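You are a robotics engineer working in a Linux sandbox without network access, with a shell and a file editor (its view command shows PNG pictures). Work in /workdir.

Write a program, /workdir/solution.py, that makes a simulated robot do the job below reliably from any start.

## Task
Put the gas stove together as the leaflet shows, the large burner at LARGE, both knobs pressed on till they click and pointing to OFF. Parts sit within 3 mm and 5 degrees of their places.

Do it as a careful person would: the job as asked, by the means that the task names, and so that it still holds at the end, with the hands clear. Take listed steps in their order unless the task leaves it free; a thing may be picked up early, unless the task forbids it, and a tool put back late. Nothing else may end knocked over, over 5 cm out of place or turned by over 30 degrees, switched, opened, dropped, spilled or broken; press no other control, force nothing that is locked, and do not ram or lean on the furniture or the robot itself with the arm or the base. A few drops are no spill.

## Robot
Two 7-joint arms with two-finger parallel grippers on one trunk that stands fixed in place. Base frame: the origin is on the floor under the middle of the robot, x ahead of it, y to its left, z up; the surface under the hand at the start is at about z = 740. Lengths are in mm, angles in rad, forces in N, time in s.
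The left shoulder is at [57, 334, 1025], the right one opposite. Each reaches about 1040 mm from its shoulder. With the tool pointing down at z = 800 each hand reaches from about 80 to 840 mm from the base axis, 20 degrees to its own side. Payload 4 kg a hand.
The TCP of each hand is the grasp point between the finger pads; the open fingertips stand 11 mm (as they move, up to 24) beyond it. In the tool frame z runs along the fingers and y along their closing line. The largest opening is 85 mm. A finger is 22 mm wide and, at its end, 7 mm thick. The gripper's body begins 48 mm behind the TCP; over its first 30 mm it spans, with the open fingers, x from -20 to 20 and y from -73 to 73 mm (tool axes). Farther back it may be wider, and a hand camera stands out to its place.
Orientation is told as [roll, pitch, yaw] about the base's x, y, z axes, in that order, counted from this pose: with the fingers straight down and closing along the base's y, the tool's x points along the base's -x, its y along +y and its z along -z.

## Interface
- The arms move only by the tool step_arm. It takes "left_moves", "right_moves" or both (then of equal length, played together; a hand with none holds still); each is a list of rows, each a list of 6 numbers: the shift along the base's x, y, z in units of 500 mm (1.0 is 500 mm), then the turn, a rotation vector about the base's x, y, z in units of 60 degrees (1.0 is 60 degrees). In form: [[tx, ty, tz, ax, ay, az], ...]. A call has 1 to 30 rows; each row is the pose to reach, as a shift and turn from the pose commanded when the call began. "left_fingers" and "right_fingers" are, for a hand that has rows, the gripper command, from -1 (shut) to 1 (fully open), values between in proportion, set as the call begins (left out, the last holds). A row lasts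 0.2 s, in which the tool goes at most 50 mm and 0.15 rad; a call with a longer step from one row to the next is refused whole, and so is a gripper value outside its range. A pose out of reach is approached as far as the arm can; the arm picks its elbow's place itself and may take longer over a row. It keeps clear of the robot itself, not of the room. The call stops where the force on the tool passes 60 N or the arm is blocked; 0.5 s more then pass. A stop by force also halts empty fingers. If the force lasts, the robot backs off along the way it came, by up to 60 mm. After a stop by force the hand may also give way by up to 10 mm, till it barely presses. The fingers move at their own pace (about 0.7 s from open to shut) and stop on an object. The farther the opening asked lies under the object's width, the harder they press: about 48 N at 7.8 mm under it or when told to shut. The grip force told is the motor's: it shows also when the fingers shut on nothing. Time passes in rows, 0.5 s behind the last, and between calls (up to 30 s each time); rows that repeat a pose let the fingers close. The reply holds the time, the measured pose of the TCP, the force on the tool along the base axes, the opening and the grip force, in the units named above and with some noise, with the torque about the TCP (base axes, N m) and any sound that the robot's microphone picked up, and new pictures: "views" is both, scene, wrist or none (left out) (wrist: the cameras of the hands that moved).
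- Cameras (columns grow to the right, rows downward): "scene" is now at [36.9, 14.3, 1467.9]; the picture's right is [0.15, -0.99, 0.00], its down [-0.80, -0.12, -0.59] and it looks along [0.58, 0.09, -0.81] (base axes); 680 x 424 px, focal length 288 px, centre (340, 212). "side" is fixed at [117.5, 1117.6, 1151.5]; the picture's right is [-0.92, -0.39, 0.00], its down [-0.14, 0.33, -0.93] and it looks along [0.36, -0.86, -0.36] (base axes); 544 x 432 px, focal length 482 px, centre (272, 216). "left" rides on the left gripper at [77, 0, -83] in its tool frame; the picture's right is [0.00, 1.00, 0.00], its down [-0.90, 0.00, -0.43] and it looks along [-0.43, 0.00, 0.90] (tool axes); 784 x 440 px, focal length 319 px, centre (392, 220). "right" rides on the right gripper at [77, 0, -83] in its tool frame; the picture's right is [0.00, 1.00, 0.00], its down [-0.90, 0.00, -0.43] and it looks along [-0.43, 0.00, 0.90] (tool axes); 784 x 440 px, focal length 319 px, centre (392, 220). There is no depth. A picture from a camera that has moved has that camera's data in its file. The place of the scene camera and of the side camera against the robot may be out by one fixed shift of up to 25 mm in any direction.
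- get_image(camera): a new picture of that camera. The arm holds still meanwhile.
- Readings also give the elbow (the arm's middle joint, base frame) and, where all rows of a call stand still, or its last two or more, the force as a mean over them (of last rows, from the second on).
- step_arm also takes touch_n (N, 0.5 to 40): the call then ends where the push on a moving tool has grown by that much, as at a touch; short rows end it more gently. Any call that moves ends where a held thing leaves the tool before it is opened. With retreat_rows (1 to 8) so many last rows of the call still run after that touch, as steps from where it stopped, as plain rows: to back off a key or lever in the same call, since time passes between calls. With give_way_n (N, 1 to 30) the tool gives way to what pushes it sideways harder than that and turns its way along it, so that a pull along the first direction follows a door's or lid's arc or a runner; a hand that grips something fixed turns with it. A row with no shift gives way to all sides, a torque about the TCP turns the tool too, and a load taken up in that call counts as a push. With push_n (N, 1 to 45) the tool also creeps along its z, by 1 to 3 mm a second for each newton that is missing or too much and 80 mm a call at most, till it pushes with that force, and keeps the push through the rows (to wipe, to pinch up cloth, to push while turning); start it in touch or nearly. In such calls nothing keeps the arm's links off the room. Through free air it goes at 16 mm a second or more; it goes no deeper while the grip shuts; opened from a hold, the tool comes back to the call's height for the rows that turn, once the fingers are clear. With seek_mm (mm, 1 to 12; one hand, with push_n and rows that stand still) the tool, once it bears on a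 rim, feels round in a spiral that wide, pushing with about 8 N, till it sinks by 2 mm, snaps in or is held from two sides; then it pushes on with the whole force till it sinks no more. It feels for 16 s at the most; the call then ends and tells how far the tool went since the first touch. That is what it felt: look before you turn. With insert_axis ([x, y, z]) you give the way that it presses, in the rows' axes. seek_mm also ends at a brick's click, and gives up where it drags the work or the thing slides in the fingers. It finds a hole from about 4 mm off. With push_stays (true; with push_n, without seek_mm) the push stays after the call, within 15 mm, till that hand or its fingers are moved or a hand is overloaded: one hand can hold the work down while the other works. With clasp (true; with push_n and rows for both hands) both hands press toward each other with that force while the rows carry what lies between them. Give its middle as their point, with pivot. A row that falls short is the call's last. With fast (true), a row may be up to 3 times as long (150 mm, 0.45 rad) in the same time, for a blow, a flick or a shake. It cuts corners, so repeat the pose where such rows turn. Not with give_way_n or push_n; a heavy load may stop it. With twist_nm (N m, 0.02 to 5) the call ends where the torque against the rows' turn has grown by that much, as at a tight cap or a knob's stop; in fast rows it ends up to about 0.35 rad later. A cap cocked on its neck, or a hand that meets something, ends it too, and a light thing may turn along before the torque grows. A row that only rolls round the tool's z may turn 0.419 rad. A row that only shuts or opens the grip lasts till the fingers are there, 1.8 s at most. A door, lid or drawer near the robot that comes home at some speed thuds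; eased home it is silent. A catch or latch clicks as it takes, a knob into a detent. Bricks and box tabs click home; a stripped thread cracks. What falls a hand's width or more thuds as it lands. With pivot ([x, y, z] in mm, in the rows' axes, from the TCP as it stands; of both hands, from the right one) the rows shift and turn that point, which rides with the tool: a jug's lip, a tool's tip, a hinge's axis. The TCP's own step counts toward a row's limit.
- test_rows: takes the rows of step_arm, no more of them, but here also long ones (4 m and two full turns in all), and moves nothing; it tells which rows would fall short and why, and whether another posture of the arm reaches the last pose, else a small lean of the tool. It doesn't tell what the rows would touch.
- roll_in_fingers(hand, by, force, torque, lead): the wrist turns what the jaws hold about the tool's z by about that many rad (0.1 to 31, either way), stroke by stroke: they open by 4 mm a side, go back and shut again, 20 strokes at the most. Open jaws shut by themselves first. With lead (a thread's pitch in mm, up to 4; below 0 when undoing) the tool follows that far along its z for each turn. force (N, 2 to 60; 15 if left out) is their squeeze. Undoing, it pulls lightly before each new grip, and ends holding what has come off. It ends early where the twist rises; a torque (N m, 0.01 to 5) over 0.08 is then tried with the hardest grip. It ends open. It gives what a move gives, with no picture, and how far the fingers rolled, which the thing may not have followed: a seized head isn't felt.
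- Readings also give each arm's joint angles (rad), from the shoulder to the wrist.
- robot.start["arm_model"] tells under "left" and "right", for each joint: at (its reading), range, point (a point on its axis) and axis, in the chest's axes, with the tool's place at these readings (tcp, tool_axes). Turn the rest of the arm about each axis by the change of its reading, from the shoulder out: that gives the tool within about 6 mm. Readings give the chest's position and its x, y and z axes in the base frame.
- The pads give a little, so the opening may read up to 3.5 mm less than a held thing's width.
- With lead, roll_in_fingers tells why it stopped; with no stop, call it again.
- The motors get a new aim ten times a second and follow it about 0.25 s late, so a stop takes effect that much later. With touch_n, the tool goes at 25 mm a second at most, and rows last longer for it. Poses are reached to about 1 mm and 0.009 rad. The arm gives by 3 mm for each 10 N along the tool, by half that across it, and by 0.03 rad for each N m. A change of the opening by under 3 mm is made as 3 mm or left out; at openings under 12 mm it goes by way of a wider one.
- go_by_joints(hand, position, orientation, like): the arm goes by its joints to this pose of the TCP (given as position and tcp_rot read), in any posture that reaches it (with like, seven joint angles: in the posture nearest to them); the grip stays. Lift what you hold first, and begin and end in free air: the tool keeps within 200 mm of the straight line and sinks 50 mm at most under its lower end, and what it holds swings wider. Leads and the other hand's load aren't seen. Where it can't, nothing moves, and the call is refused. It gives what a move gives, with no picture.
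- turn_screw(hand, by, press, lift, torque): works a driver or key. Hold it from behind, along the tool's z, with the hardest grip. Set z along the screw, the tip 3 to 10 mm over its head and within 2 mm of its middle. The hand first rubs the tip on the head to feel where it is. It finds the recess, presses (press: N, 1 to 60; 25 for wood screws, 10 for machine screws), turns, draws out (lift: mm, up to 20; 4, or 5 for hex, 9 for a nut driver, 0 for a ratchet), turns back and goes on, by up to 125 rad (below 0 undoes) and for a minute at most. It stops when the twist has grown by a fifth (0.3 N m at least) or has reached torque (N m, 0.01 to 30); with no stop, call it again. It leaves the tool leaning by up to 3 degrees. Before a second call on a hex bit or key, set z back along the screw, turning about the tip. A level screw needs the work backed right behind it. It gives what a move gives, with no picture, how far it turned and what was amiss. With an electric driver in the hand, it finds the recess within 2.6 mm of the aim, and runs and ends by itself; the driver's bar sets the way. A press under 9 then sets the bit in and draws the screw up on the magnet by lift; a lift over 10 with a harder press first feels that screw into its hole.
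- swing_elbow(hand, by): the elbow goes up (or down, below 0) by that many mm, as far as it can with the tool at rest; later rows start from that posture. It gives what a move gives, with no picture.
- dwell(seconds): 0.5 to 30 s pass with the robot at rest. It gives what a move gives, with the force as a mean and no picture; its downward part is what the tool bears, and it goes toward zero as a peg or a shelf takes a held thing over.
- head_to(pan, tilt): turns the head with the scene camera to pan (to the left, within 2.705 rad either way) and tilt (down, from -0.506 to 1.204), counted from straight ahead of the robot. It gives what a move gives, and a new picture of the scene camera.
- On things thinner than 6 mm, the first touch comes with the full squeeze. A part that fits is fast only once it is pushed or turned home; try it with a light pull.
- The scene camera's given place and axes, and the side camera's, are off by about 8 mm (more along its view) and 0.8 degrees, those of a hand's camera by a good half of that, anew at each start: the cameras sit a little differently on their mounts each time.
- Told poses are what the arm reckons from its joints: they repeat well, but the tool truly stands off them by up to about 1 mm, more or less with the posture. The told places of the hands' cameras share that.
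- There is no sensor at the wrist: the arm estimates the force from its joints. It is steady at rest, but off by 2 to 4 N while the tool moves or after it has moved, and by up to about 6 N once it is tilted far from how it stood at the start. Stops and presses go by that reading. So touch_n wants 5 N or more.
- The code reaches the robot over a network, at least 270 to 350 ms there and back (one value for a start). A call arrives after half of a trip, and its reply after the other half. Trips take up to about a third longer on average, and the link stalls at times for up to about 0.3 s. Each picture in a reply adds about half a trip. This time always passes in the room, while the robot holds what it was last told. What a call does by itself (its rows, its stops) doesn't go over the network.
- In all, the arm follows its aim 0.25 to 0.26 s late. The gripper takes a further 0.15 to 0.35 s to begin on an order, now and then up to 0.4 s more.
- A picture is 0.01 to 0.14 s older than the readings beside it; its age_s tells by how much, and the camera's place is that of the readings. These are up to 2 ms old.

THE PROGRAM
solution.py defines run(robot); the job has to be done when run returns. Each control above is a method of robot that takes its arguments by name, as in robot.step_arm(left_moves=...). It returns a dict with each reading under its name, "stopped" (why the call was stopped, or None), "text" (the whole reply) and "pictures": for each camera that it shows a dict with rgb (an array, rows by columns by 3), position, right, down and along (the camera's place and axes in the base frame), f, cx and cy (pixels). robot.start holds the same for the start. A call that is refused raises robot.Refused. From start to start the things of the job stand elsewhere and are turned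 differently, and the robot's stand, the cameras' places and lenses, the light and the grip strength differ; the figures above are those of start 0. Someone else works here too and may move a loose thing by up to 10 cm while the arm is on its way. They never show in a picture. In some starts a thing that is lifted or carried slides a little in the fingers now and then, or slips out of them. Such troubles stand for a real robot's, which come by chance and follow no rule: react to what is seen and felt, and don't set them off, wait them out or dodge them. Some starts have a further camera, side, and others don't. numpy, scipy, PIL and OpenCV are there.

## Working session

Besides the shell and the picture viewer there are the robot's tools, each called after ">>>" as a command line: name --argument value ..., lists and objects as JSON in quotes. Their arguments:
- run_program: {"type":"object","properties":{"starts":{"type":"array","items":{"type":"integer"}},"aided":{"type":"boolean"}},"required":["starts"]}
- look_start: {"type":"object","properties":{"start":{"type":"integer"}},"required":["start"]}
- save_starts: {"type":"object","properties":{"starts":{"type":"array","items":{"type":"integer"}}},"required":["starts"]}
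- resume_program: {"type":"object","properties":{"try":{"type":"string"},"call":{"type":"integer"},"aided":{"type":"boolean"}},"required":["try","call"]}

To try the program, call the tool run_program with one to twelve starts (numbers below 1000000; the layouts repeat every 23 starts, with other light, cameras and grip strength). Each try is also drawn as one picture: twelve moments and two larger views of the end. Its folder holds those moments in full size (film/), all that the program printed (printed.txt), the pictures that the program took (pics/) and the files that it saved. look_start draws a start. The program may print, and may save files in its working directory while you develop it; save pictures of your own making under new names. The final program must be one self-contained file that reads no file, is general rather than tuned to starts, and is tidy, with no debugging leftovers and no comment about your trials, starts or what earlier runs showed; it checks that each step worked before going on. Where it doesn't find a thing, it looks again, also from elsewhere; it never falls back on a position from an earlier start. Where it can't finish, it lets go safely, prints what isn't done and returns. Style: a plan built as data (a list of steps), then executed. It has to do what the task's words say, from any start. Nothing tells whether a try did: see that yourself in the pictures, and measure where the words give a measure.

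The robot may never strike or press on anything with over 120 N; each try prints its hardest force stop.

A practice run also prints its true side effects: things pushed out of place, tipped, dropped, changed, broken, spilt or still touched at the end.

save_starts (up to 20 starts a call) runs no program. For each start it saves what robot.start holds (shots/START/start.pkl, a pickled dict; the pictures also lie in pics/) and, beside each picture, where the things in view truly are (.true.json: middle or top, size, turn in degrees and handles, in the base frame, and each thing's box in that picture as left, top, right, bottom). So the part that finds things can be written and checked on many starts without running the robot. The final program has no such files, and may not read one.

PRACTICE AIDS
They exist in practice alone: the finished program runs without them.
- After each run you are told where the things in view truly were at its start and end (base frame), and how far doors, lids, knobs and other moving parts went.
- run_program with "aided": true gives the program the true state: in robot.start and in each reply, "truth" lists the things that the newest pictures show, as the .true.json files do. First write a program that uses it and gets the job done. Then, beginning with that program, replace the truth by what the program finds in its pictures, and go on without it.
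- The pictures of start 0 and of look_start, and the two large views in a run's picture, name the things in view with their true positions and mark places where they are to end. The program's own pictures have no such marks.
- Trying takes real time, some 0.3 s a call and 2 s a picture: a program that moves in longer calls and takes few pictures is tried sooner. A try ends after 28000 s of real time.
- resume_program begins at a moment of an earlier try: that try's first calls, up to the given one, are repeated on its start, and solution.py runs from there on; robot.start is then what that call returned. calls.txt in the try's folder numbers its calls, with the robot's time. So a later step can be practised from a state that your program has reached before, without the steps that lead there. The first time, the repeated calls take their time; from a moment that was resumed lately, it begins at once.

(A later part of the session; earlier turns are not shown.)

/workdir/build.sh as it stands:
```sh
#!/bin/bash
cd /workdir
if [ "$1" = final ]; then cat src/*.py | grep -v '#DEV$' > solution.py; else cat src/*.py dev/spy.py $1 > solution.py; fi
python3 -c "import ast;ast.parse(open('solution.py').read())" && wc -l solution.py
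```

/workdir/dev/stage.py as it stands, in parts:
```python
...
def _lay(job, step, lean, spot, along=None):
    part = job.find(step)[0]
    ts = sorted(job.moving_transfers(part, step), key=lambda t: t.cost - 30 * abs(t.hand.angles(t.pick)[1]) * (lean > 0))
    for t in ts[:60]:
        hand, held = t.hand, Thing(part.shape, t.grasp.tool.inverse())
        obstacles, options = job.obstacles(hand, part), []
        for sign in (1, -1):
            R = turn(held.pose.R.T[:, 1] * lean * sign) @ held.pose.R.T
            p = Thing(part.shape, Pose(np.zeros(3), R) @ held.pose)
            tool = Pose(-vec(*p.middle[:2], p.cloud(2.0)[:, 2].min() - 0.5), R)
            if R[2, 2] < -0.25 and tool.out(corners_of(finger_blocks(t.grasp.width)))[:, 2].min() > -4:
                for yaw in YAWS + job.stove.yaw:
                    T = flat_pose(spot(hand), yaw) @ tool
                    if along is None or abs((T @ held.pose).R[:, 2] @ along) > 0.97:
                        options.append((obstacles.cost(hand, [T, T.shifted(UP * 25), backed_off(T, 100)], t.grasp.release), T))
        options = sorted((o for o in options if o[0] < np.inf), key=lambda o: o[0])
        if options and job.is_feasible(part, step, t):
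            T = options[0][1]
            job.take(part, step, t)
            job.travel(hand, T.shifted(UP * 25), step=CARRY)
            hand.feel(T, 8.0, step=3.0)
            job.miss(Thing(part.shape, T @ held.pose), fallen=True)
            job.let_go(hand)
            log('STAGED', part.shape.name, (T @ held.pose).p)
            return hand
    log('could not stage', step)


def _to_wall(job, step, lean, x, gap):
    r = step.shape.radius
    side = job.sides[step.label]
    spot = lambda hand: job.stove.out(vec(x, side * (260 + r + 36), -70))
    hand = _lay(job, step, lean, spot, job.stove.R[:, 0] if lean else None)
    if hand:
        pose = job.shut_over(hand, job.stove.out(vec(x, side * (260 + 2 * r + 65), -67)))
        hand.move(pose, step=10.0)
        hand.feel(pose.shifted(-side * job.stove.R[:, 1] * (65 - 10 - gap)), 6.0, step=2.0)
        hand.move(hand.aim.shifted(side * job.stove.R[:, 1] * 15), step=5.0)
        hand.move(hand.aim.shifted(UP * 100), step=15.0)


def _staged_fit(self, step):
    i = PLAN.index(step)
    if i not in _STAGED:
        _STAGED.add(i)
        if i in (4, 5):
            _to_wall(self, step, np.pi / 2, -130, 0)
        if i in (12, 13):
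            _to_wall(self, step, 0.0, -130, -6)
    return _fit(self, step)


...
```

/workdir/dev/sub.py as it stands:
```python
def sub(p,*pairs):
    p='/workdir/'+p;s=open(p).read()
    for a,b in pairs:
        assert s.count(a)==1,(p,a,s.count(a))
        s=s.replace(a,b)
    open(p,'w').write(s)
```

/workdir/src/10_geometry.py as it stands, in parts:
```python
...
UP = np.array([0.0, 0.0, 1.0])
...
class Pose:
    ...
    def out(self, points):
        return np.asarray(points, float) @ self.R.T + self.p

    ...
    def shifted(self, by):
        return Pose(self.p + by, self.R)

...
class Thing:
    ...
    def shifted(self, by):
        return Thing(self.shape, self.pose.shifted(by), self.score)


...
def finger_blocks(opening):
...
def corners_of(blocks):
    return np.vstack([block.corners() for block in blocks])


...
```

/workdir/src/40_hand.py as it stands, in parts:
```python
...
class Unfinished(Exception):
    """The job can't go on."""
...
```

```bash
cd /workdir && cat src/25_posture.py src/30_stove.py; cat /tmp/b.py | head -60
```

```text
# ---------------------------------------------------------------------------------------------
# Finding a part that has fallen, in whatever posture
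# ---------------------------------------------------------------------------------------------

EDGE_BINS = 8


def thin_edges(view):
    """Mask of the picture's edges, and the direction across them at each pixel."""
    tone = cv2.GaussianBlur(view.tone, (0, 0), 0.8)
    slopes = np.stack([cv2.Sobel(tone, cv2.CV_32F, *order) / 8 for order in ((1, 0), (0, 1))])
    channel = (slopes ** 2).sum(0).argmax(-1)[None, ..., None]
    dx, dy = np.take_along_axis(slopes, channel, -1)[..., 0]
    edges = cv2.Canny((dx * 1000).astype(np.int16), (dy * 1000).astype(np.int16), 70, 130, L2gradient=True)
    return edges > 0, np.arctan2(dy, dx)


class Sighting:
    """What a view shows beyond the things that are known, with an eye to one shape."""

    def __init__(self, view, shape, known, open_ground):
        self.view = view
        explained, covered = np.zeros_like(view.free), np.zeros_like(view.free)
        for thing in known:
            if view.shows(thing.cloud()).any():
                points, _ = visible_edges(view, thing)
                for u, v in np.round(view.project(thing.pose.out(points))).astype(int):
                    cv2.circle(explained, (int(u), int(v)), 3, 1, -1)
                if thing.shape.colour == shape.colour != 'grey':
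                    for u, v in np.round(view.project(thing.cloud(2.0))).astype(int):
                        cv2.circle(covered, (int(u), int(v)), 4, 1, -1)
        edges, self.across = thin_edges(view)
        self.edges = edges & (explained == 0) & (view.free > 0)
        self.colour = view.colour(shape.colour) * (1 - 0.6 * covered)
        own = cv2.dilate(view.colour(shape.colour) * (1 - covered), disc(2))
        self.strange = (self.edges * open_ground * own).astype(np.float32)
        foreign = (view.colour(shape.colour) < 0.5) & (view.free > 0)
        self.astray = cv2.distanceTransform(foreign.astype(np.uint8), cv2.DIST_L2, 5)      # pixels from its colour

    def edge_maps(self, blur):
        """For each direction, how near each pixel is to an edge that runs that way (0 to 1)."""
        maps = []
        for index in range(EDGE_BINS):
            alike = self.edges & (np.abs(wrap(self.across - index * np.pi / EDGE_BINS, np.pi)) < np.pi / EDGE_BINS)
            distance = cv2.distanceTransform((~alike).astype(np.uint8), cv2.DIST_L2, 3)
            maps.append(np.exp(-0.5 * (np.minimum(distance, 50) / blur) ** 2))
        return np.where(self.view.free > 0, maps, 0.3).astype(np.float32)


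def strange_places(sightings, shape, ground, count):
    """Where over the ground (a grid of points) the views show the most of something unknown."""
    votes, weights = np.zeros(ground.shape[:2]), np.full(ground.shape[:2], 0.3)
    middles, cell = ground + UP * min(shape.height, shape.radius) / 2, norm(ground[1, 0] - ground[0, 0])
    reach = np.hypot(shape.radius, shape.height / 2)
    for sighting in sightings:
        view = sighting.view
        scale = view.f / np.maximum(view.camera.into(middles)[..., 2], 50)
        density = sample(cv2.GaussianBlur(sighting.strange, (0, 0), 2.5), view.project(middles)) * scale
        shown = view.shows(middles) & (np.linalg.norm(middles - view.camera.p, axis=-1) < 620)
        kernel = disc(int(reach / cell) + 1).astype(np.float32)
        votes += np.sqrt(np.maximum(cv2.filter2D((density * shown).astype(np.float32), -1, kernel), 0)) * shown
        weights += shown
    votes = cv2.GaussianBlur((votes / weights).astype(np.float32), (0, 0), 0.3 * reach / cell)
    places = []
    while len(places) < count and votes.max() ** 2 * cell ** 2 > 1.5 * shape.radius:
        places.append(ground[np.unravel_index(votes.argmax(), votes.shape)])
        votes[np.linalg.norm((ground - places[-1])[..., :2], axis=-1) < 1.7 * reach] = 0
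    return places


def postures(shape):
    """Turns that cover all the ways in which the part can lie."""
    index = np.arange(170) + 0.5
    heights = 1 - 2 * index / len(index)
    axes = [UP, -UP] + [np.sqrt(1 - z * z) * heading(2.39996 * i) + z * UP for i, z in zip(index, heights)]
    spins = np.arange(5) / 5 * min(shape.period, np.pi) if shape.period else [0.0]
    return [turn_between(UP, axis) @ turn(UP * spin) for axis in axes for spin in spins]


def coarse_match(sightings, maps, thing, shifts):
    """The thing at the shift where its edges and its colour are met best."""
    scores, cloud = np.zeros(len(shifts)), thing.cloud()
    cloud = cloud[::max(1, len(cloud) // 20)]
    for sighting, edge_maps in zip(sightings, maps):
        view = sighting.view
        moves = view.project(thing.middle + shifts)[:, None] - view.project(thing.middle)
        points, normals = visible_edges(view, thing, most=45)
        if len(points) > 8:
            bins = np.round(np.arctan2(normals[:, 1], normals[:, 0]) / np.pi * EDGE_BINS).astype(int) % EDGE_BINS
            uv = np.clip(view.project(thing.pose.out(points)) + moves + 0.5, 0, vec(*view.free.shape[::-1]) - 1)
            scores += edge_maps[bins, uv[..., 1].astype(int), uv[..., 0].astype(int)].mean(1)
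        scores += 0.4 * sample(sighting.colour, view.project(cloud) + moves).mean(1)
    return Thing(thing.shape, thing.pose.shifted(shifts[scores.argmax()]), float(scores.max()))


def fit_colour(sightings, thing):
    """The thing moved till it lies within the patches of its colour."""
    cloud = thing.shape.cloud(7.0)
    shown = [cloud[sighting.view.shows(thing.pose.out(cloud))] for sighting in sightings]

    def moved(x):
        return thing.turned(turn(x[3:] / thing.shape.radius)).shifted(x[:3])

    def misfit(x):
        pose = moved(x).pose
        return np.concatenate([x / 10] + [map_coordinates(s.astray, s.view.project(pose.out(points)).T[::-1], order=1)
                                          for s, points in zip(sightings, shown)])

    return moved(least_squares(misfit, np.zeros(6), loss='cauchy', f_scale=4.0, max_nfev=25).x)


def slot_contrast(views, thing, height):
    """How much the wall's tone varies from place to place at that height."""
    total, angles = 0.0, np.arange(0, 2 * np.pi, 0.5 / thing.shape.radius)
    outward = np.stack([np.cos(angles), np.sin(angles), 0 * angles], 1)
    points = thing.pose.out(outward * thing.shape.radius + UP * height)
    for view in views:
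        rays = view.camera.p - points
        facing = ((outward @ thing.pose.R.T) * rays).sum(1) > 0.3 * np.linalg.norm(rays, axis=1)
        tone = sample(view.tone, view.project(points))[:, :2].mean(1)
        dip = np.minimum(np.roll(tone, 5), np.roll(tone, -5)) - tone
        total += float((np.clip(dip, 0, 2) ** 2)[facing & view.shows(points)].sum())
    return total


def upended(thing):
    return thing.turned(turn(thing.pose.R[:, 0] * np.pi))


def height_over(ground, thing):
    """The gap under the thing; ground lets points down on the table or the stove."""
    cloud = thing.cloud(2.0)
    gaps = (cloud - ground(cloud))[:, 2]
    return float(np.where(gaps < STOVE_SHELL.low[2], gaps + STOVE_HEIGHT, gaps).min()) - 0.5


def plausibility(sightings, thing, known, ground):
    """The fitted thing's score, lessened where its colour is missing or it can't rest there."""
    cloud = thing.cloud(2.0)
    colour = [sample(s.view.colour(thing.shape.colour), s.view.project(cloud[s.view.shows(cloud)])) for s in sightings]
    height = height_over(ground, thing)
    sunk = sum(other.shape.holds(other.pose.into(cloud), 1.5).mean() for other in known)
    propped = any(other.shape.holds(other.pose.into(cloud - 3 * UP), -1.0).any() for other in known)
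    amiss = max(-height, 0 if propped else height)
    missing = max(0.0, 0.7 - np.concatenate([[0.0], *colour]).mean())
    return thing.score - 0.8 * missing - min(0.25, 0.04 * max(0.0, amiss - 1.5)) - min(0.15, 3 * sunk)


def find_posture(sightings, shape, place, known, ground):
    """The part as it lies on the ground at about that place, or on the known things there."""
    views = [sighting.view for sighting in sightings]
    step = max(3.0, shape.radius / 14)
    maps = [s.edge_maps(0.75 * step * s.view.f / norm(s.view.camera.p - place)) for s in sightings]
    known = [thing for thing in known if norm((thing.pose.p - place)[:2]) < thing.shape.radius + shape.radius + 40]
    pile = max([thing.cloud()[:, 2].max() - place[2] for thing in known], default=0.0)
    level, rough = square(np.zeros(3), 7 * step, step).reshape(-1, 3), []
    for R in postures(shape):
        thing = Thing(shape, Pose(np.zeros(3), R))
        thing = thing.shifted(place - vec(*thing.middle[:2], thing.cloud(2.0)[:, 2].min() - 0.5))
        heights = {*np.arange(0, min(pile, 56) + 0.1, 4.0), -round(height_over(ground, thing))}
        rough.append(coarse_match(sightings, maps, thing, np.vstack([level + UP * z for z in heights])))
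    rough.sort(key=lambda thing: -thing.score)
    spread = (6, 6, 6, 0.25, 0.25, 0.25 if shape.period else 0.001)
    fits = [fit_edges(views, thing, spread, frame=thing.pose.R, reaches=(7.0, 5.0, 3.0, 2.0)) for thing in rough[:16]]
    fits += [fit_edges(views, fit_colour(sightings, thing), spread, frame=thing.pose.R) for thing in rough[:8]]
    fits.sort(key=lambda thing: -plausibility(sightings, thing, known, ground))
    fits = fits[:4] + [upended(thing) for thing in fits[:2]]
    if shape is KNOB:
        fits += [Thing(shape, thing.pose.spun(np.pi)) for thing in fits[:4]]
    fits = [fit_edges(views, thing, spread, known, thing.pose.R, reaches=(3.0, 2.0, 1.5)) for thing in fits]
    best = max((Thing(shape, thing.pose, plausibility(sightings, thing, known, ground)) for thing in fits),
               key=lambda thing: thing.score)
    if shape.slots:
        right, wrong = (slot_contrast(views, best, height) for height in (shape.slots, shape.height - shape.slots))
        best = upended(best) if wrong > 1.5 * right else best
    return upended(best) if shape is KNOB_RING and best.pose.tilt > np.pi / 2 else best


# ---------------------------------------------------------------------------------------------
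# The stove, its labels and the leaflet
# ---------------------------------------------------------------------------------------------

def locate_stove(view):
    """The stove's rough pose from its pair of large red flames and the marks round them, or None."""
    z = TABLE_Z + STOVE_HEIGHT
    grid = square(vec(*view.camera.p[:2], z), 520, 1.5)
    red = (sample(view.colour('red') * view.free, view.project(grid)) > 0.5).astype(np.uint8)
    _, _, stats, middles = cv2.connectedComponentsWithStats(red)
    flames = [grid[int(round(row)), int(round(column))] for stat, (column, row) in zip(stats[1:], middles[1:])
              if 35 < stat[4] * 1.5 ** 2 < 220]
    left_flame, best, most = STOVE_MARKS[2][0], None, 3
    for a in flames:
        for b in flames:
            if abs(norm(a - b) - 120) < 8:
                R = turn(UP * (np.arctan2(*(a - b)[1::-1]) - np.pi / 2))
                stove = Pose(a - R @ left_flame, R)
                count = len(find_marks(view, stove, 8.0))
                if count > most and abs(stove.yaw) < np.pi / 2:
                    best, most = stove, count
    return best


def find_mark(view, place, colour, radius, slack):
    """The pixel at which the view shows the middle of a mark that lies near place, or None."""
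    step = 0.3
    grid = square(place, 1.8 * radius + slack, step)
    uv = view.project(grid)
    seen = sample(view.free, uv, cv2.INTER_NEAREST) > 0
    if seen.mean() < 0.5:
        return None
    patch = sample(view.rgb, uv).astype(np.float32)
    value = cv2.GaussianBlur(-patch[..., 1] if colour == 'dark' else patch[..., 0] - patch[..., 1], (0, 0), 1.2)
    ground = np.median(value[seen])
    peak = value[seen & (np.linalg.norm(grid - place, axis=-1) < slack + 0.5 * radius)].max(initial=ground)
    if peak - ground < 12:
        return None
    count, labels, stats, _ = cv2.connectedComponentsWithStats(((value > (ground + peak) / 2) | ~seen).astype(np.uint8))
    middles = []
    for index in range(1, count):
        column, row, width, height, area = stats[index]
        whole = min(column, row) > 0 and max(column + width, row + height) < len(grid) and seen[labels == index].all()
        disc_like = area > 0.66 * width * height and max(width, height) < 1.45 * min(width, height)
        if whole and 0.55 < area * step ** 2 / (np.pi * radius ** 2) < 1.7 and (disc_like or colour == 'red'):
            middles.append(grid[labels == index].mean(0))
    middles = [middle for middle in middles if norm(middle - place) < slack]
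    return view.project(min(middles, key=lambda middle: norm(middle - place))) if middles else None


def find_marks(view, stove, slack, marks=STOVE_MARKS):
    """Pairs of a mark's place on the stove and its pixel."""
    pairs = [(place, find_mark(view, stove.out(place), colour, radius, slack)) for place, colour, radius in marks]
    return [(place, pixel) for place, pixel in pairs if pixel is not None]


def calibrate(views, stove, mount=None, top=None):
    """Fits the stove's pose, and the camera's true seat on its mount unless that is given.

    top is the height of the stove top, if it has been felt. The arm may stand a little off its told pose in
    each view. Returns the mount and the stove, with the mean error in pixels (infinite if too few marks showed).
    """
    marks = [mark for mark in STOVE_MARKS if mount is None or mark[0][2] == 0]
    top, top_spread = (TABLE_Z + STOVE_HEIGHT, 1.0) if top is None else (top, 0.03)
    spread = np.r_[vec(3.5, 3.5, 3.5, 0.007, 0.007, 0.007) * (1.0 if mount is None else 1e-3),
                   100, 100, top_spread, 1, np.full(3 * len(views), 0.6)]
    mount, guess = mount or Pose(np.zeros(3)), flat_pose(vec(*stove.p[:2], top), stove.yaw)

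    def unpack(x):
        x = x * spread
        seat = mount @ Pose(x[:3], turn(x[3:6]))
        for view, offset in zip(views, x[10:].reshape(-1, 3)):
            view.camera = (view.told @ seat).shifted(offset)
        return seat, guess.shifted(x[6:9]).spun(x[9])

    def misfit(x, found):
        pose = unpack(x)[1]
        errors = [view.project(pose.out(place)) - pixel for view, pairs in zip(views, found) for place, pixel in pairs]
        errors = np.concatenate(errors)
        return np.r_[0.2 * x, errors / (1 + (errors / 0.8) ** 2) ** 0.25]

    x, error = np.zeros(len(spread)), np.inf
    for slack, least_radius in ((20.0, 5.0), (5.0, 0.0), (2.5, 0.0)):
        pose = unpack(x)[1]
        found = [find_marks(view, pose, slack, [mark for mark in marks if mark[2] >= least_radius]) for view in views]
        if sum(map(len, found)) < 1.5 * len(views):
            return *unpack(x), np.inf
        result = least_squares(misfit, x, args=(found,))
        x, error = result.x, float(np.abs(result.fun[len(x):]).mean())
    return *unpack(x), error


def word_picture(ink):
    """The inked part of a picture, brought to one size and contrast."""
    rows, columns = np.nonzero(ink > 0.5 * np.percentile(ink, 98))
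    word = ink[rows.min():rows.max() + 1, columns.min():columns.max() + 1].astype(np.float32)
    word = cv2.GaussianBlur(cv2.resize(word, (100, 20), interpolation=cv2.INTER_AREA), (0, 0), 1.8)
    return (word - word.mean()) / (word.std() + 1e-6)


def label_vote(views, stove):
    """Above 0 if the stove's left label reads LARGE and its right one SMALL, below 0 the other way round."""
    words = {}
    for word in ('LARGE', 'SMALL'):
        canvas = np.zeros((60, 220), np.uint8)
        cv2.putText(canvas, word, (8, 48), cv2.FONT_HERSHEY_SIMPLEX, 1.8, 255, 6)
        words[word] = word_picture(canvas)
    down, right = np.meshgrid(np.arange(-18, 18, 0.4), np.arange(-45, 45, 0.4), indexing='ij')
    vote = 0.0
    for view in views:
        for side, place in LABEL_AT.items():
            points = stove.out(place - np.stack([down, right, 0 * down], -1))
            if view.shows(points).all():
                grey = sample(view.tone, view.project(points)).mean(-1)
                seen = word_picture(cv2.morphologyEx(grey, cv2.MORPH_BLACKHAT, disc(8)) + 1e-3)
                vote += side * float((seen * (words['LARGE'] - words['SMALL'])).mean())
    return vote


def leaflet_contrast(floors, places, yaw, margin):
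    """For each place of the leaflet and each point of its foot and sides, how much greener it is outside than in."""
    slope = LEAFLET_TOP / norm(LEAFLET_TOP)
    foot = [(vec(0, y, 0) + slope * margin, vec(-margin, y, 0)) for y in np.linspace(-195, 195, 24)]
    sides = [[vec(0, side * (LEAFLET_HALF_WIDTH + beyond), 0) + edge * length for beyond in (-margin, margin)]
             for side in (-1, 1) for edge in (slope, heading(0)) for length in np.linspace(10, 120, 12)]
    points = places[:, None, None] + flat_pose(np.zeros(3), yaw).out(foot + sides)
    green = np.array([sample((floor.view.colour('green') - 0.5) * floor.free, floor.view.project(points))
                      for floor in floors])
    return green[..., 1] - green[..., 0]


def locate_leaflet(floors, stove):
    """The pose of the leaflet behind the stove; None unless its foot and a side show against the green table."""
    best = Pose(vec(*stove.out(vec(220, 0, 0))[:2], floors[0].z))
    for margin, reach, step, angles in ((12, 160, 8, np.arange(-0.35, 0.36, 0.035)),
                                        (3, 12, 2, np.arange(-0.04, 0.041, 0.01))):
        places, yaws = square(best.p, reach, step).reshape(-1, 3), best.yaw + angles
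        scores = np.array([leaflet_contrast(floors, places, yaw, margin).mean((0, 2)) for yaw in yaws])
        row, column = np.unravel_index(scores.argmax(), scores.shape)
        best = flat_pose(places[column], yaws[row])
    foot, *sides = (leaflet_contrast(floors, best.p[None], best.yaw, 6).max(0) > 0.9).reshape(3, -1).sum(1)
    log('leaflet support', foot, sides)  #DEV
    return best if foot >= 10 and max(sides) >= 8 else None


def leaflet_corners(leaflet):
    """The wedge that the leaflet fills with its stand."""
    return leaflet.out([corner + vec(0, side * LEAFLET_HALF_WIDTH, 0) for side in (-1, 1)
                        for corner in (np.zeros(3), LEAFLET_TOP, vec(LEAFLET_TOP[0] + 20, 0, 0))])


def table_depth(floor):
    """The largest x at which the view shows the table top."""
    grid = square(vec(*floor.view.camera.p[:2], floor.z) + vec(250, 0, 0), 400, 5.0)
    green = (sample(floor.view.colour('green') * floor.free, floor.view.project(grid)) > 0.9).astype(np.uint8)
    green = cv2.morphologyEx(green, cv2.MORPH_OPEN, np.ones((9, 21), np.uint8))
    return float(grid[..., 0][green > 0].max(initial=0.0))
import sys; sys.path.insert(0,'/workdir/dev')
from t_plan import *
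seed=int(sys.argv[2])
for n in eval(sys.argv[1]):
    job=make(n);o=[];t0=time.time();rng=np.random.default_rng(seed*100+n)
    for i,step in enumerate(PLAN):
        parts=job.find(step);part=parts[0];keep=list(job.loose)
        if seed: shake(job,part,rng)
        ch=job.choose(step,parts)
        if ch:
            part,t=ch;w=job.way_out(part,step,t.hand,t.grasp,t.pick)
            o.append('%s%s%.0f%s'%('' if t.place else 'MOVE',t.hand.name[0],t.cost,'' if len(w)==1 else '~%.0f'%norm(w[0].p-t.pick.p)));t.hand.move(backed_off(t.place or t.pick,60))
        else: o.append('[%s]'%part.shape.name)
        job.loose=[p for p in keep if p is not part];job.fitted[step]=Thing(step.shape,job.stove.inverse()@job.seat(job.hands[0],step))
    print(n,' '.join(o),'%.0fs'%(time.time()-t0),flush=True)
```

```bash
cd /workdir && python3 - <<'E'
import sys; sys.path.insert(0,'dev')
from sub import sub
sub('dev/stage.py',
("""            if R[2, 2] < -0.25 and tool.out(corners_of(finger_blocks(t.grasp.width)))[:, 2].min() > -4:
""","""            low = min(0, min(tool.out(corners_of(finger_blocks(w)))[:, 2].min() for w in (t.grasp.width, t.grasp.release)) - 1)
            tool = tool.shifted(-UP * low)
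            if R[2, 2] < -0.25 and low > -10:
"""),
("for t in ts[:60]:","for t in ts[:400:5]:"))
E
./build.sh dev/stage.py; cat dev/t_plan.py | head -70
```

```text
2496 solution.py
from lib import *
from truth import start
import builtins
LOG=[]
def log(*a,**k): LOG.append(a)
import lib; lib.log=log
L=pickle.load(open('/workdir/dev/layouts.pkl','rb'));BY={s.name:s for s in SHAPES}
class Fake:
    Refused=ValueError
    def __init__(s,n): s.start=start(n)
    def test_rows(s,**k): return {'text':''}
def jump(self,*goals,**k): self.aim=self.tool=goals[-1]
Hand.move=jump;Hand.go_to_rest=lambda self:jump(self,self.rest)
def make(n):
    job=Job(Fake(n));l=L[n];job.stove=flat_pose(*l['stove']);job.leaflet=flat_pose(*l['leaflet']);job.wall=job.stove.p[0]+460
    job.sides={'LARGE':1,'SMALL':-1};job.loose=[Thing(BY[a],flat_pose(p,y)) for a,p,y in l['parts']]
    for h in job.hands: h.go_to_rest();h.stove=job.stove
    return job
def shake(job,part,rng):
    for _ in range(200):
        p=part.pose.p+heading(rng.uniform(0,7))*rng.uniform(40,100);r=part.shape.radius
        q=job.stove.into(p);f=job.leaflet.into(p)
        if all(norm((p-t.pose.p)[:2])>r+t.shape.radius+3 for t in job.loose if t is not part) and STOVE_BODY.distance(q*[1,1,0]-30*UP)>r+3 and GAS_PIPE.distance(q*[1,1,0]-40*UP)>r+3 and Block((0,-210,-50),(170,210,50)).distance(f)>r+3 and job.stove.p[0]-245+r<p[0]<job.wall-r and abs(p[1]-job.stove.p[1])<740:
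            part.pose=Pose(p,part.pose.R);return
if __name__=='__main__':
    seed=int(sys.argv[2]) if len(sys.argv)>2 else 0
    for n in eval(sys.argv[1]):
        job=make(n);o=[];t0=time.time();rng=np.random.default_rng(seed*100+n)
        for i,step in enumerate(PLAN):
            part=job.find(step)[0];keep=list(job.loose)
            if seed: shake(job,part,rng)
            try:
                part,t=job.choose(step);o.append('%s%s%.0f'%('' if t.place else 'MOVE',t.hand.name[0],t.cost));t.hand.move(backed_off(t.place or t.pick,60))
            except Trouble as e:
                o.append('[%s %s lf%s st%s]'%(part.shape.name,part.pose.p[:2].round(),job.leaflet.into(part.pose.p)[:2].round(),job.stove.into(part.pose.p)[:2].round()))
            job.loose=[p for p in keep if p is not part];job.fitted[step]=Thing(step.shape,job.stove.inverse()@job.seat(job.hands[0],step))
        print(n,' '.join(o),'%.0fs'%(time.time()-t0),flush=True)
```

```bash
cd /workdir && cat dev/lib.py | head -20; timeout 550 python3 /tmp/b.py "range(23)" 0
```

```text
import glob,sys,pickle,json,time
sys.path.append('/workdir')
exec(compile(''.join(open(f).read() for f in sorted(glob.glob('/workdir/src/*.py'))),'src','exec'))
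from util import mosaic,gam,load
np.set_printoptions(precision=2,suppress=True,linewidth=200)
def overlay(view,things,k=4,half=None,others=()):
    t=things[0];uv=view.project(t.pose.out(t.shape.edges[:,:3]));c=(uv.min(0)+uv.max(0))/2
    h=half or (uv.max(0)-uv.min(0)).max()/2+8;k=380/(2*h)
    M=np.array([[-k,0,190+k*c[0]],[0,-k,190+k*c[1]]]);o=cv2.warpAffine(gam(view.rgb,.6),M,(380,380),flags=cv2.INTER_CUBIC)
    for t in things:
        p,n=visible_edges(view,t,others)
        for q in view.project(t.pose.out(p))@M[:,:2].T+M[:,2]: cv2.circle(o,(int(round(q[0])),int(round(q[1]))),1,(0,80,255),-1)
    cv2.putText(o,'%s %.2f'%(things[0].shape.name,things[0].score),(4,14),0,.45,(255,0,255),1);return o
0 l0 r0 l0 r1 l0 r7 r1 l0 l0 r0 l0 r0 l2 r5 l4 [knob] 20s
1 l0 r0 l0 r0 l0 r0 r0 l1 l0 r0 l0 r0 l1 r2 l1 [knob] 18s
2 l0 r0 l0 r1 l1 r0 r1 l0 l0 r0 l0 r0 l2 r1 l5 [knob] 20s
3 l0 r0 l0 r0 l0 r3 r0 l1 l0 r0 l0 r0 l2 r2 l2 [knob] 16s
4 l0 r0 l1 r0 l7 r0 r0 l1 l0 r3 l0 r0 l1 r5 l0 [knob] 16s
5 l0 r0 l0 r0 l0 r0 r0 l1 l0 r1 l0 r0 l2 r2 l2 [knob] 17s
6 l0 r0 l1 r0 l0 r3 r0 l0 l1 r1 l0 r0 l2 r2 l3 [knob] 16s
7 l0 r0 l1 r1 l0 r1 r0 l0 l0 r0 l0 r0 l2 r2 l3 [knob] 18s
8 l0 r0 l0 r0 l0 r0 r0 l1 l0 r3 l0 r0 l2 r2 l3 [knob] 17s
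9 l0 r0 l2 r1 l1 r0 r0 l1 l0 r0 l0 r0 l2 r2 l2 [knob] 17s
10 l0 r0 l0 r1 l1 r0 r1 l1 l0 r0 l0 r0~1 l7 r2 l2 [knob] 18s
11 l0 r0 l0 r0 l2 r1 r2 l1 l0 r0 l0 r0 l1 r2 l0 [knob] 18s
12 l0 r0 l0 r1 l4 r0 r1 l0 l0 r0 l0 r0 l2 r2 l4 [knob] 18s
13 l0 r0 l0 r2 l0 r0 r0 l0 l0 r1 l0 r0 l2 r2 l2 [knob] 21s
14 l0 r0 l0 r0 l0 r0 r0 l0 l3 r0 l0 r0 l2 r4 l1 [knob] 19s
15 l0 r0 l0 r0 l1 r1 r1 l0 l2 r0 l0 r0 l2 r4 l1 [knob] 17s
16 l0 r0 l1 r0 l0 r3 r0 l0 l0 r1 l0 r0 l2 r3 l2 [knob] 18s
17 l0 r0 l1 r0 l0 r0 r0 l0 l0 r0 l0 r0 l2 r2 l1 [knob] 17s
18 l0 r1 l0 r0 l0 r1 r1 l0 l1 r0 l0 r0 l2 r2 l3 [knob] 18s
19 l0 r0 l0 r0 l0 r1 r1 l0 l1 r1 l0 r0 l2 r2 l3 [knob] 17s
20 l0 r0 l0 r0 l7 r1 r0 l0 l1 r0 l0 r0 l5 r2 l1 [knob] 17s
21 l0 r0 l0 r0 l1 r3 r0 l0 l1 r0 l0 r0 l1 r2 l1 [knob] 20s
22 l0 r0 l0 r0 l2 r0 r1 l0 l0 r0 l0 r0 l2 r2 l1 [knob] 17s
```

>>> run_program --starts '[1,3,7]'

```text
start 1: the program ran to its end; ended at 1110 s after 449 calls; force stops 0; side effects: none; picture: runs/020_start1/film.png
truly, at the start (base frame, mm): gas stove middle [452.0, -117.0, 785.0], turned -90.0 degrees; drip tray middle [361.0, 311.0, 747.0], turned 168.0 degrees; large burner cup middle [549.0, 532.0, 757.0], turned 106.0 degrees; large flame ring middle [407.0, -700.0, 747.0], turned 85.0 degrees; centre burner middle [715.0, 332.0, 757.0], turned 110.0 degrees; pan support middle [561.0, 292.0, 773.0], turned -97.0 degrees; large burner lid middle [565.0, 435.0, 745.0], turned -90.0 degrees; knob ring middle [702.0, 206.0, 744.0], turned 13.0 degrees; drip tray middle [324.0, -517.0, 747.0], turned 90.0 degrees; small burner cup middle [304.0, -723.0, 757.0], turned -75.0 degrees; small flame ring middle [374.0, 459.0, 747.0], turned -85.0 degrees; centre burner middle [689.0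, -444.0, 757.0], turned 106.0 degrees; pan support middle [564.0, -488.0, 773.0], turned -91.0 degrees; small burner lid middle [600.0, -630.0, 745.0], turned -166.0 degrees; knob ring middle [513.0, -736.0, 744.0], turned -142.0 degrees; stove knob middle [684.0, 518.0, 754.0], turned 37.0 degrees
truly, at the end (base frame, mm): gas stove middle [452.0, -117.0, 785.0], turned -90.0 degrees; drip tray middle [471.0, 18.0, 817.0], turned 168.0 degrees; large burner cup middle [470.0, 18.0, 830.0], turned 107.0 degrees; large flame ring middle [470.0, 18.0, 839.0], turned 84.0 degrees; centre burner middle [470.0, 17.0, 849.0], turned 109.0 degrees; pan support middle [470.0, 18.0, 843.0], turned -90.0 degrees; large burner lid middle [470.0, 18.0, 846.0], turned -90.0 degrees; knob ring middle [328.0, -56.0, 814.0], turned 120.0 degrees; drip tray middle [469.0, -252.0, 817.0], turned 93.0 degrees; small burner cup middle [469.0, -252.0, 830.0], turned -75.0 degrees; small flame ring middle [469.0, -253.0, 839.0], turned -55.0 degrees; centre burner middle [469.0, -252.0, 849.0], turned 105.0 degrees; pan support middle [468.0, -252.0, 843.0], turned -90.0 degrees; small burner lid middle [469.0, -252.0, 846.0], turned -167.0 degrees; knob ring middle [327.0, -176.0, 814.0], turned -131.0 degrees; stove knob middle [327.0, -56.0, 832.0], turned -90.0 degrees
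At the small burner lid at SMALL: the fingers did not get hold of the small burner lid.
The stove is put together.

start 3: the program ran to its end; ended at 1062 s after 440 calls; force stops 0; side effects: none; picture: runs/020_start3/film.png
truly, at the start (base frame, mm): gas stove middle [513.0, -50.0, 785.0], turned -90.0 degrees; drip tray middle [419.0, 325.0, 747.0], turned 94.0 degrees; large burner cup middle [397.0, 554.0, 757.0], turned 5.0 degrees; large flame ring middle [480.0, -658.0, 747.0], turned 126.0 degrees; centre burner middle [717.0, 192.0, 757.0], turned -65.0 degrees; pan support middle [604.0, 312.0, 773.0], turned -91.0 degrees; large burner lid middle [698.0, 589.0, 745.0], turned -94.0 degrees; knob ring middle [697.0, 496.0, 744.0], turned 160.0 degrees; drip tray middle [413.0, -407.0, 747.0], turned -175.0 degrees; small burner cup middle [353.0, -644.0, 757.0], turned -5.0 degrees; small flame ring middle [510.0, 475.0, 747.0], turned 121.0 degrees; centre burner middle [877.0, -425.0, 757.0], turned -143.0 degrees; pan support middle [595.0, -428.0, 773.0], turned -90.0 degrees; small burner lid middle [461.0, -556.0, 745.0], turned -180.0 degrees; knob ring middle [781.0, -421.0, 744.0], turned -52.0 degrees; stove knob middle [842.0, 202.0, 754.0], turned -94.0 degrees
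truly, at the end (base frame, mm): gas stove middle [513.0, -50.0, 785.0], turned -90.0 degrees; drip tray middle [530.0, 85.0, 817.0], turned 101.0 degrees; large burner cup middle [531.0, 85.0, 830.0], turned 5.0 degrees; large flame ring middle [531.0, 86.0, 839.0], turned 126.0 degrees; centre burner middle [531.0, 86.0, 849.0], turned -65.0 degrees; pan support middle [530.0, 85.0, 843.0], turned -90.0 degrees; large burner lid middle [531.0, 86.0, 846.0], turned -93.0 degrees; knob ring middle [387.0, 10.0, 814.0], turned 143.0 degrees; drip tray middle [531.0, -184.0, 817.0], turned -172.0 degrees; small burner cup middle [529.0, -184.0, 830.0], turned -3.0 degrees; small flame ring middle [529.0, -185.0, 839.0], turned 120.0 degrees; centre burner middle [530.0, -185.0, 849.0], turned -83.0 degrees; pan support middle [530.0, -184.0, 843.0], turned -90.0 degrees; small burner lid middle [530.0, -184.0, 846.0], turned -180.0 degrees; knob ring middle [387.0, -109.0, 814.0], turned 137.0 degrees; stove knob middle [387.0, 10.0, 832.0], turned -90.0 degrees
At the drip tray at LARGE: the drip tray slipped out of the fingers.
At the small burner cup at SMALL: the small burner cup slipped out of the fingers.
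At the knob ring at LARGE: the knob ring slipped out of the fingers.
The stove is put together.

start 7: the program ran to its end; ended at 970 s after 405 calls; force stops 0; side effects: none; picture: runs/020_start7/film.png
truly, at the start (base frame, mm): gas stove middle [449.0, 49.0, 785.0], turned -91.0 degrees; drip tray middle [346.0, 446.0, 747.0], turned -90.0 degrees; large burner cup middle [292.0, 597.0, 757.0], turned -155.0 degrees; large flame ring middle [705.0, -530.0, 747.0], turned 17.0 degrees; centre burner middle [658.0, 416.0, 757.0], turned 169.0 degrees; pan support middle [526.0, 459.0, 773.0], turned -90.0 degrees; large burner lid middle [441.0, 661.0, 745.0], turned 47.0 degrees; knob ring middle [562.0, 615.0, 744.0], turned 101.0 degrees; drip tray middle [314.0, -321.0, 747.0], turned 172.0 degrees; small burner cup middle [363.0, -526.0, 757.0], turned -149.0 degrees; small flame ring middle [737.0, 456.0, 747.0], turned 175.0 degrees; centre burner middle [807.0, -188.0, 757.0], turned 176.0 degrees; pan support middle [516.0, -372.0, 773.0], turned -80.0 degrees; small burner lid middle [522.0, -573.0, 745.0], turned -37.0 degrees; knob ring middle [812.0, -271.0, 744.0], turned 68.0 degrees; stove knob middle [708.0, 546.0, 754.0], turned -171.0 degrees
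truly, at the end (base frame, mm): gas stove middle [449.0, 49.0, 785.0], turned -91.0 degrees; drip tray middle [469.0, 184.0, 817.0], turned -87.0 degrees; large burner cup middle [468.0, 184.0, 830.0], turned -156.0 degrees; large flame ring middle [469.0, 185.0, 839.0], turned 16.0 degrees; centre burner middle [469.0, 184.0, 849.0], turned 168.0 degrees; pan support middle [469.0, 184.0, 843.0], turned -91.0 degrees; large burner lid middle [468.0, 183.0, 846.0], turned 47.0 degrees; knob ring middle [324.0, 111.0, 814.0], turned -19.0 degrees; drip tray middle [465.0, -86.0, 817.0], turned 175.0 degrees; small burner cup middle [465.0, -87.0, 830.0], turned -150.0 degrees; small flame ring middle [465.0, -87.0, 839.0], turned 174.0 degrees; centre burner middle [465.0, -87.0, 849.0], turned 175.0 degrees; pan support middle [465.0, -86.0, 843.0], turned -91.0 degrees; small burner lid middle [466.0, -87.0, 846.0], turned -37.0 degrees; knob ring middle [323.0, -9.0, 814.0], turned 89.0 degrees; stove knob middle [324.0, 111.0, 832.0], turned -89.0 degrees
The stove is put together.
```

```bash
cd /workdir && for s in 1 3 7; do echo == $s; grep -n -E "STAGED|could not|draw|examine|TROUBLE|put down" runs/020_start$s/log.txt | cut -c1-170; done
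```

```text
== 1
108:[127 300s] could not stage the centre burner at LARGE
120:[143 340s] could not stage the centre burner at SMALL
169:[213 503s] TROUBLE the fingers did not get hold of the small burner lid
176:[225 535s] examine small burner lid [ 614.98 -704.93  739.74] [ 613.65 -706.73  744.25] tilt 0.18 0.88
216:[283 680s] STAGED knob ring [340.72 202.94 740.64]
223:[301 729s] examine knob ring [340.72 166.94 739.74] [341.08 160.91 743.53] tilt 1.08 0.92
240:[329 803s] STAGED knob ring [ 336.23 -437.04  740.64]
247:[347 857s] examine knob ring [ 340.23 -401.04  739.74] [ 338.68 -394.53  744.48] tilt 0.79 0.88
253:[358 885s] put down [ 445.28 -576.93  760.8 ] [-0.    1.   -1.91] lean 0.00
== 3
61:[61 153s] TROUBLE the drip tray slipped out of the fingers
68:[74 187s] examine drip tray [414.53 325.29 739.74] [416.26 317.39 746.97] tilt 0.08 0.95
108:[127 311s] TROUBLE the small burner cup slipped out of the fingers
115:[140 345s] examine small burner cup [ 396.16 -552.76  740.24] [ 395.87 -549.54  756.77] tilt 0.37 0.87
126:[154 379s] could not stage the centre burner at LARGE
138:[170 417s] could not stage the centre burner at SMALL
223:[286 683s] TROUBLE the knob ring slipped out of the fingers
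230:[298 712s] examine knob ring [647.65 459.27 739.74] [648.26 459.12 743.44] tilt 0.05 0.95
247:[326 782s] STAGED knob ring [ 401.25 -369.56  740.4 ]
254:[344 833s] examine knob ring [ 397.25 -333.56  740.24] [ 395.24 -327.51  743.88] tilt 0.83 0.88
== 7
98:[113 254s] could not stage the centre burner at LARGE
110:[128 290s] could not stage the centre burner at SMALL
194:[248 568s] STAGED knob ring [341.86 370.86 740.3 ]
201:[266 614s] examine knob ring [337.86 334.86 740.04] [336.05 329.16 743.62] tilt 1.82 0.80
219:[295 691s] STAGED knob ring [ 331.7  -269.06  740.3 ]
226:[314 744s] examine knob ring [ 331.7  -237.06  739.64] [ 330.61 -231.99  743.83] tilt 0.73 0.89
```

```bash
cd /workdir && python3 - <<'E'
import sys; sys.path.insert(0,'dev')
from sub import sub
sub('dev/stage.py',
("    side = job.sides[step.label]\n","    side = job.sides[step.label]\n    extra = 35 if lean else 0\n"),
("(260 + r + 36)","(260 + r + 36 + extra)"),
("(260 + 2 * r + 65)","(260 + 2 * r + 65 + extra)"),
("(65 - 10 - gap)","(65 + extra - 10 - gap)"),
("""        if i in (12, 13):
            _to_wall(self, step, 0.0, -130, -6)
""","""        if i == 6:
            raise Unfinished('staging over')
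"""))
E
./build.sh dev/stage.py; sed -n 160,170p runs/020_start1/log.txt | cut -c1-220
```

```text
2497 solution.py
[198 470s] guide large flame ring [-0.02  0.06  0.01] [-0.67  0.56 -9.04] 0.81
[200 475s] down [ 0.18 -0.34 -0.67] [-0.2 -0.6  3.2] 70.00
[203 481s] check 1 [-0.53 -0.49 -0.06] 0.82 free [-0.56 -0.07 -1.1 ] 0.46 0.85 twist 0.00
[203 481s] ===== the small burner lid at SMALL
[203 481s] travel left [([ 400.,  490., 1020.])] [0.  0.  1.2]
[206 488s] transfer right small burner lid cost 0.3 [ 598.96 -628.58  764.62] [ 0.    0.   -1.31] -> [ 0.    0.   -1.32]
[206 488s] travel right [([ 599., -629.,  825.])] [ 0.    0.   -1.31]
[208 492s] before grasp [ 0.02 -0.35 -0.44] -0.00 0.86
[211 499s] grip -10.80 [-0.07  0.53  0.42] [ 1.3 -1.  -1.5]
[213 503s] TROUBLE the fingers did not get hold of the small burner lid
[213 503s] ===== the small burner lid at SMALL
```

>>> run_program --starts '[3,7]'

```text
start 3: the program ran to its end; ended at 1166 s after 422 calls; force stops 0; side effects: none; picture: runs/021_start3/film.png
truly, at the start (base frame, mm): gas stove middle [513.0, -50.0, 785.0], turned -90.0 degrees; drip tray middle [419.0, 325.0, 747.0], turned 94.0 degrees; large burner cup middle [397.0, 554.0, 757.0], turned 5.0 degrees; large flame ring middle [480.0, -658.0, 747.0], turned 126.0 degrees; centre burner middle [717.0, 192.0, 757.0], turned -65.0 degrees; pan support middle [604.0, 312.0, 773.0], turned -91.0 degrees; large burner lid middle [698.0, 589.0, 745.0], turned -94.0 degrees; knob ring middle [697.0, 496.0, 744.0], turned 160.0 degrees; drip tray middle [413.0, -407.0, 747.0], turned -175.0 degrees; small burner cup middle [353.0, -644.0, 757.0], turned -5.0 degrees; small flame ring middle [510.0, 475.0, 747.0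], turned 121.0 degrees; centre burner middle [877.0, -425.0, 757.0], turned -143.0 degrees; pan support middle [595.0, -428.0, 773.0], turned -90.0 degrees; small burner lid middle [461.0, -556.0, 745.0], turned -180.0 degrees; knob ring middle [781.0, -421.0, 744.0], turned -52.0 degrees; stove knob middle [842.0, 202.0, 754.0], turned -94.0 degrees
truly, at the end (base frame, mm): gas stove middle [513.0, -50.0, 785.0], turned -90.0 degrees; drip tray middle [530.0, 85.0, 817.0], turned 97.0 degrees; large burner cup middle [530.0, 86.0, 830.0], turned 5.0 degrees; large flame ring middle [480.0, -658.0, 747.0], turned 126.0 degrees; centre burner middle [530.0, 87.0, 849.0], turned -52.0 degrees; pan support middle [604.0, 312.0, 773.0], turned -91.0 degrees; large burner lid middle [698.0, 589.0, 745.0], turned -94.0 degrees; knob ring middle [697.0, 496.0, 744.0], turned 160.0 degrees; drip tray middle [530.0, -184.0, 817.0], turned -171.0 degrees; small burner cup middle [530.0, -185.0, 830.0], turned -2.0 degrees; small flame ring middle [510.0, 475.0, 747.0], turned 121.0 degrees; centre burner middle [408.0, -335.0, 753.0], turned -97.0 degrees; pan support middle [595.0, -428.0, 773.0], turned -90.0 degrees; small burner lid middle [461.0, -556.0, 745.0], turned -180.0 degrees; knob ring middle [781.0, -421.0, 744.0], turned -52.0 degrees; stove knob middle [842.0, 202.0, 754.0], turned -94.0 degrees
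At the centre burner at LARGE: the right hand fell short: out of reach.
At the centre burner at LARGE: the centre burner slipped out of the fingers.
Drawing the centre burner out.
Drawing the centre burner out.
Drawing the centre burner out.
Drawing the centre burner out.
Drawing the centre burner out.
Drawing the centre burner out.
Drawing the centre burner out.
Drawing the centre burner out.
Drawing the centre burner out.
Drawing the centre burner out.
Drawing the centre burner out.
Drawing the centre burner out.
Stopped: too many attempts: the centre burner at SMALL.
Not done: the centre burner at SMALL, the large flame ring at LARGE, the small flame ring at SMALL, the large burner lid at LARGE, the small burner lid at SMALL, the pan support at LARGE, the pan support at SMALL, the knob ring at LARGE, the knob ring at SMALL, the knob at LARGE, the knob at SMALL.

start 7: the program ran to its end; ended at 1081 s after 389 calls; force stops 0; side effects: none; picture: runs/021_start7/film.png
truly, at the start (base frame, mm): gas stove middle [449.0, 49.0, 785.0], turned -91.0 degrees; drip tray middle [346.0, 446.0, 747.0], turned -90.0 degrees; large burner cup middle [292.0, 597.0, 757.0], turned -155.0 degrees; large flame ring middle [705.0, -530.0, 747.0], turned 17.0 degrees; centre burner middle [658.0, 416.0, 757.0], turned 169.0 degrees; pan support middle [526.0, 459.0, 773.0], turned -90.0 degrees; large burner lid middle [441.0, 661.0, 745.0], turned 47.0 degrees; knob ring middle [562.0, 615.0, 744.0], turned 101.0 degrees; drip tray middle [314.0, -321.0, 747.0], turned 172.0 degrees; small burner cup middle [363.0, -526.0, 757.0], turned -149.0 degrees; small flame ring middle [737.0, 456.0, 747.0], turned 175.0 degrees; centre burner middle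 [807.0, -188.0, 757.0], turned 176.0 degrees; pan support middle [516.0, -372.0, 773.0], turned -80.0 degrees; small burner lid middle [522.0, -573.0, 745.0], turned -37.0 degrees; knob ring middle [812.0, -271.0, 744.0], turned 68.0 degrees; stove knob middle [708.0, 546.0, 754.0], turned -171.0 degrees
truly, at the end (base frame, mm): gas stove middle [449.0, 49.0, 785.0], turned -91.0 degrees; drip tray middle [468.0, 184.0, 817.0], turned -89.0 degrees; large burner cup middle [468.0, 184.0, 830.0], turned -157.0 degrees; large flame ring middle [705.0, -530.0, 747.0], turned 17.0 degrees; centre burner middle [468.0, 183.0, 849.0], turned 168.0 degrees; pan support middle [526.0, 459.0, 773.0], turned -90.0 degrees; large burner lid middle [441.0, 661.0, 745.0], turned 47.0 degrees; knob ring middle [562.0, 615.0, 744.0], turned 101.0 degrees; drip tray middle [465.0, -87.0, 817.0], turned 175.0 degrees; small burner cup middle [465.0, -86.0, 830.0], turned -150.0 degrees; small flame ring middle [737.0, 456.0, 747.0], turned 175.0 degrees; centre burner middle [329.0, -227.0, 753.0], turned -88.0 degrees; pan support middle [516.0, -372.0, 773.0], turned -80.0 degrees; small burner lid middle [522.0, -573.0, 745.0], turned -37.0 degrees; knob ring middle [812.0, -271.0, 744.0], turned 68.0 degrees; stove knob middle [708.0, 546.0, 754.0], turned -171.0 degrees
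At the drip tray at LARGE: the drip tray is not where it was seen.
Drawing the centre burner out.
Drawing the centre burner out.
Drawing the centre burner out.
Drawing the centre burner out.
Drawing the centre burner out.
Drawing the centre burner out.
Drawing the centre burner out.
Drawing the centre burner out.
Drawing the centre burner out.
Drawing the centre burner out.
Drawing the centre burner out.
Drawing the centre burner out.
Stopped: too many attempts: the centre burner at SMALL.
Not done: the centre burner at SMALL, the large flame ring at LARGE, the small flame ring at SMALL, the large burner lid at LARGE, the small burner lid at SMALL, the pan support at LARGE, the pan support at SMALL, the knob ring at LARGE, the knob ring at SMALL, the knob at LARGE, the knob at SMALL.
```

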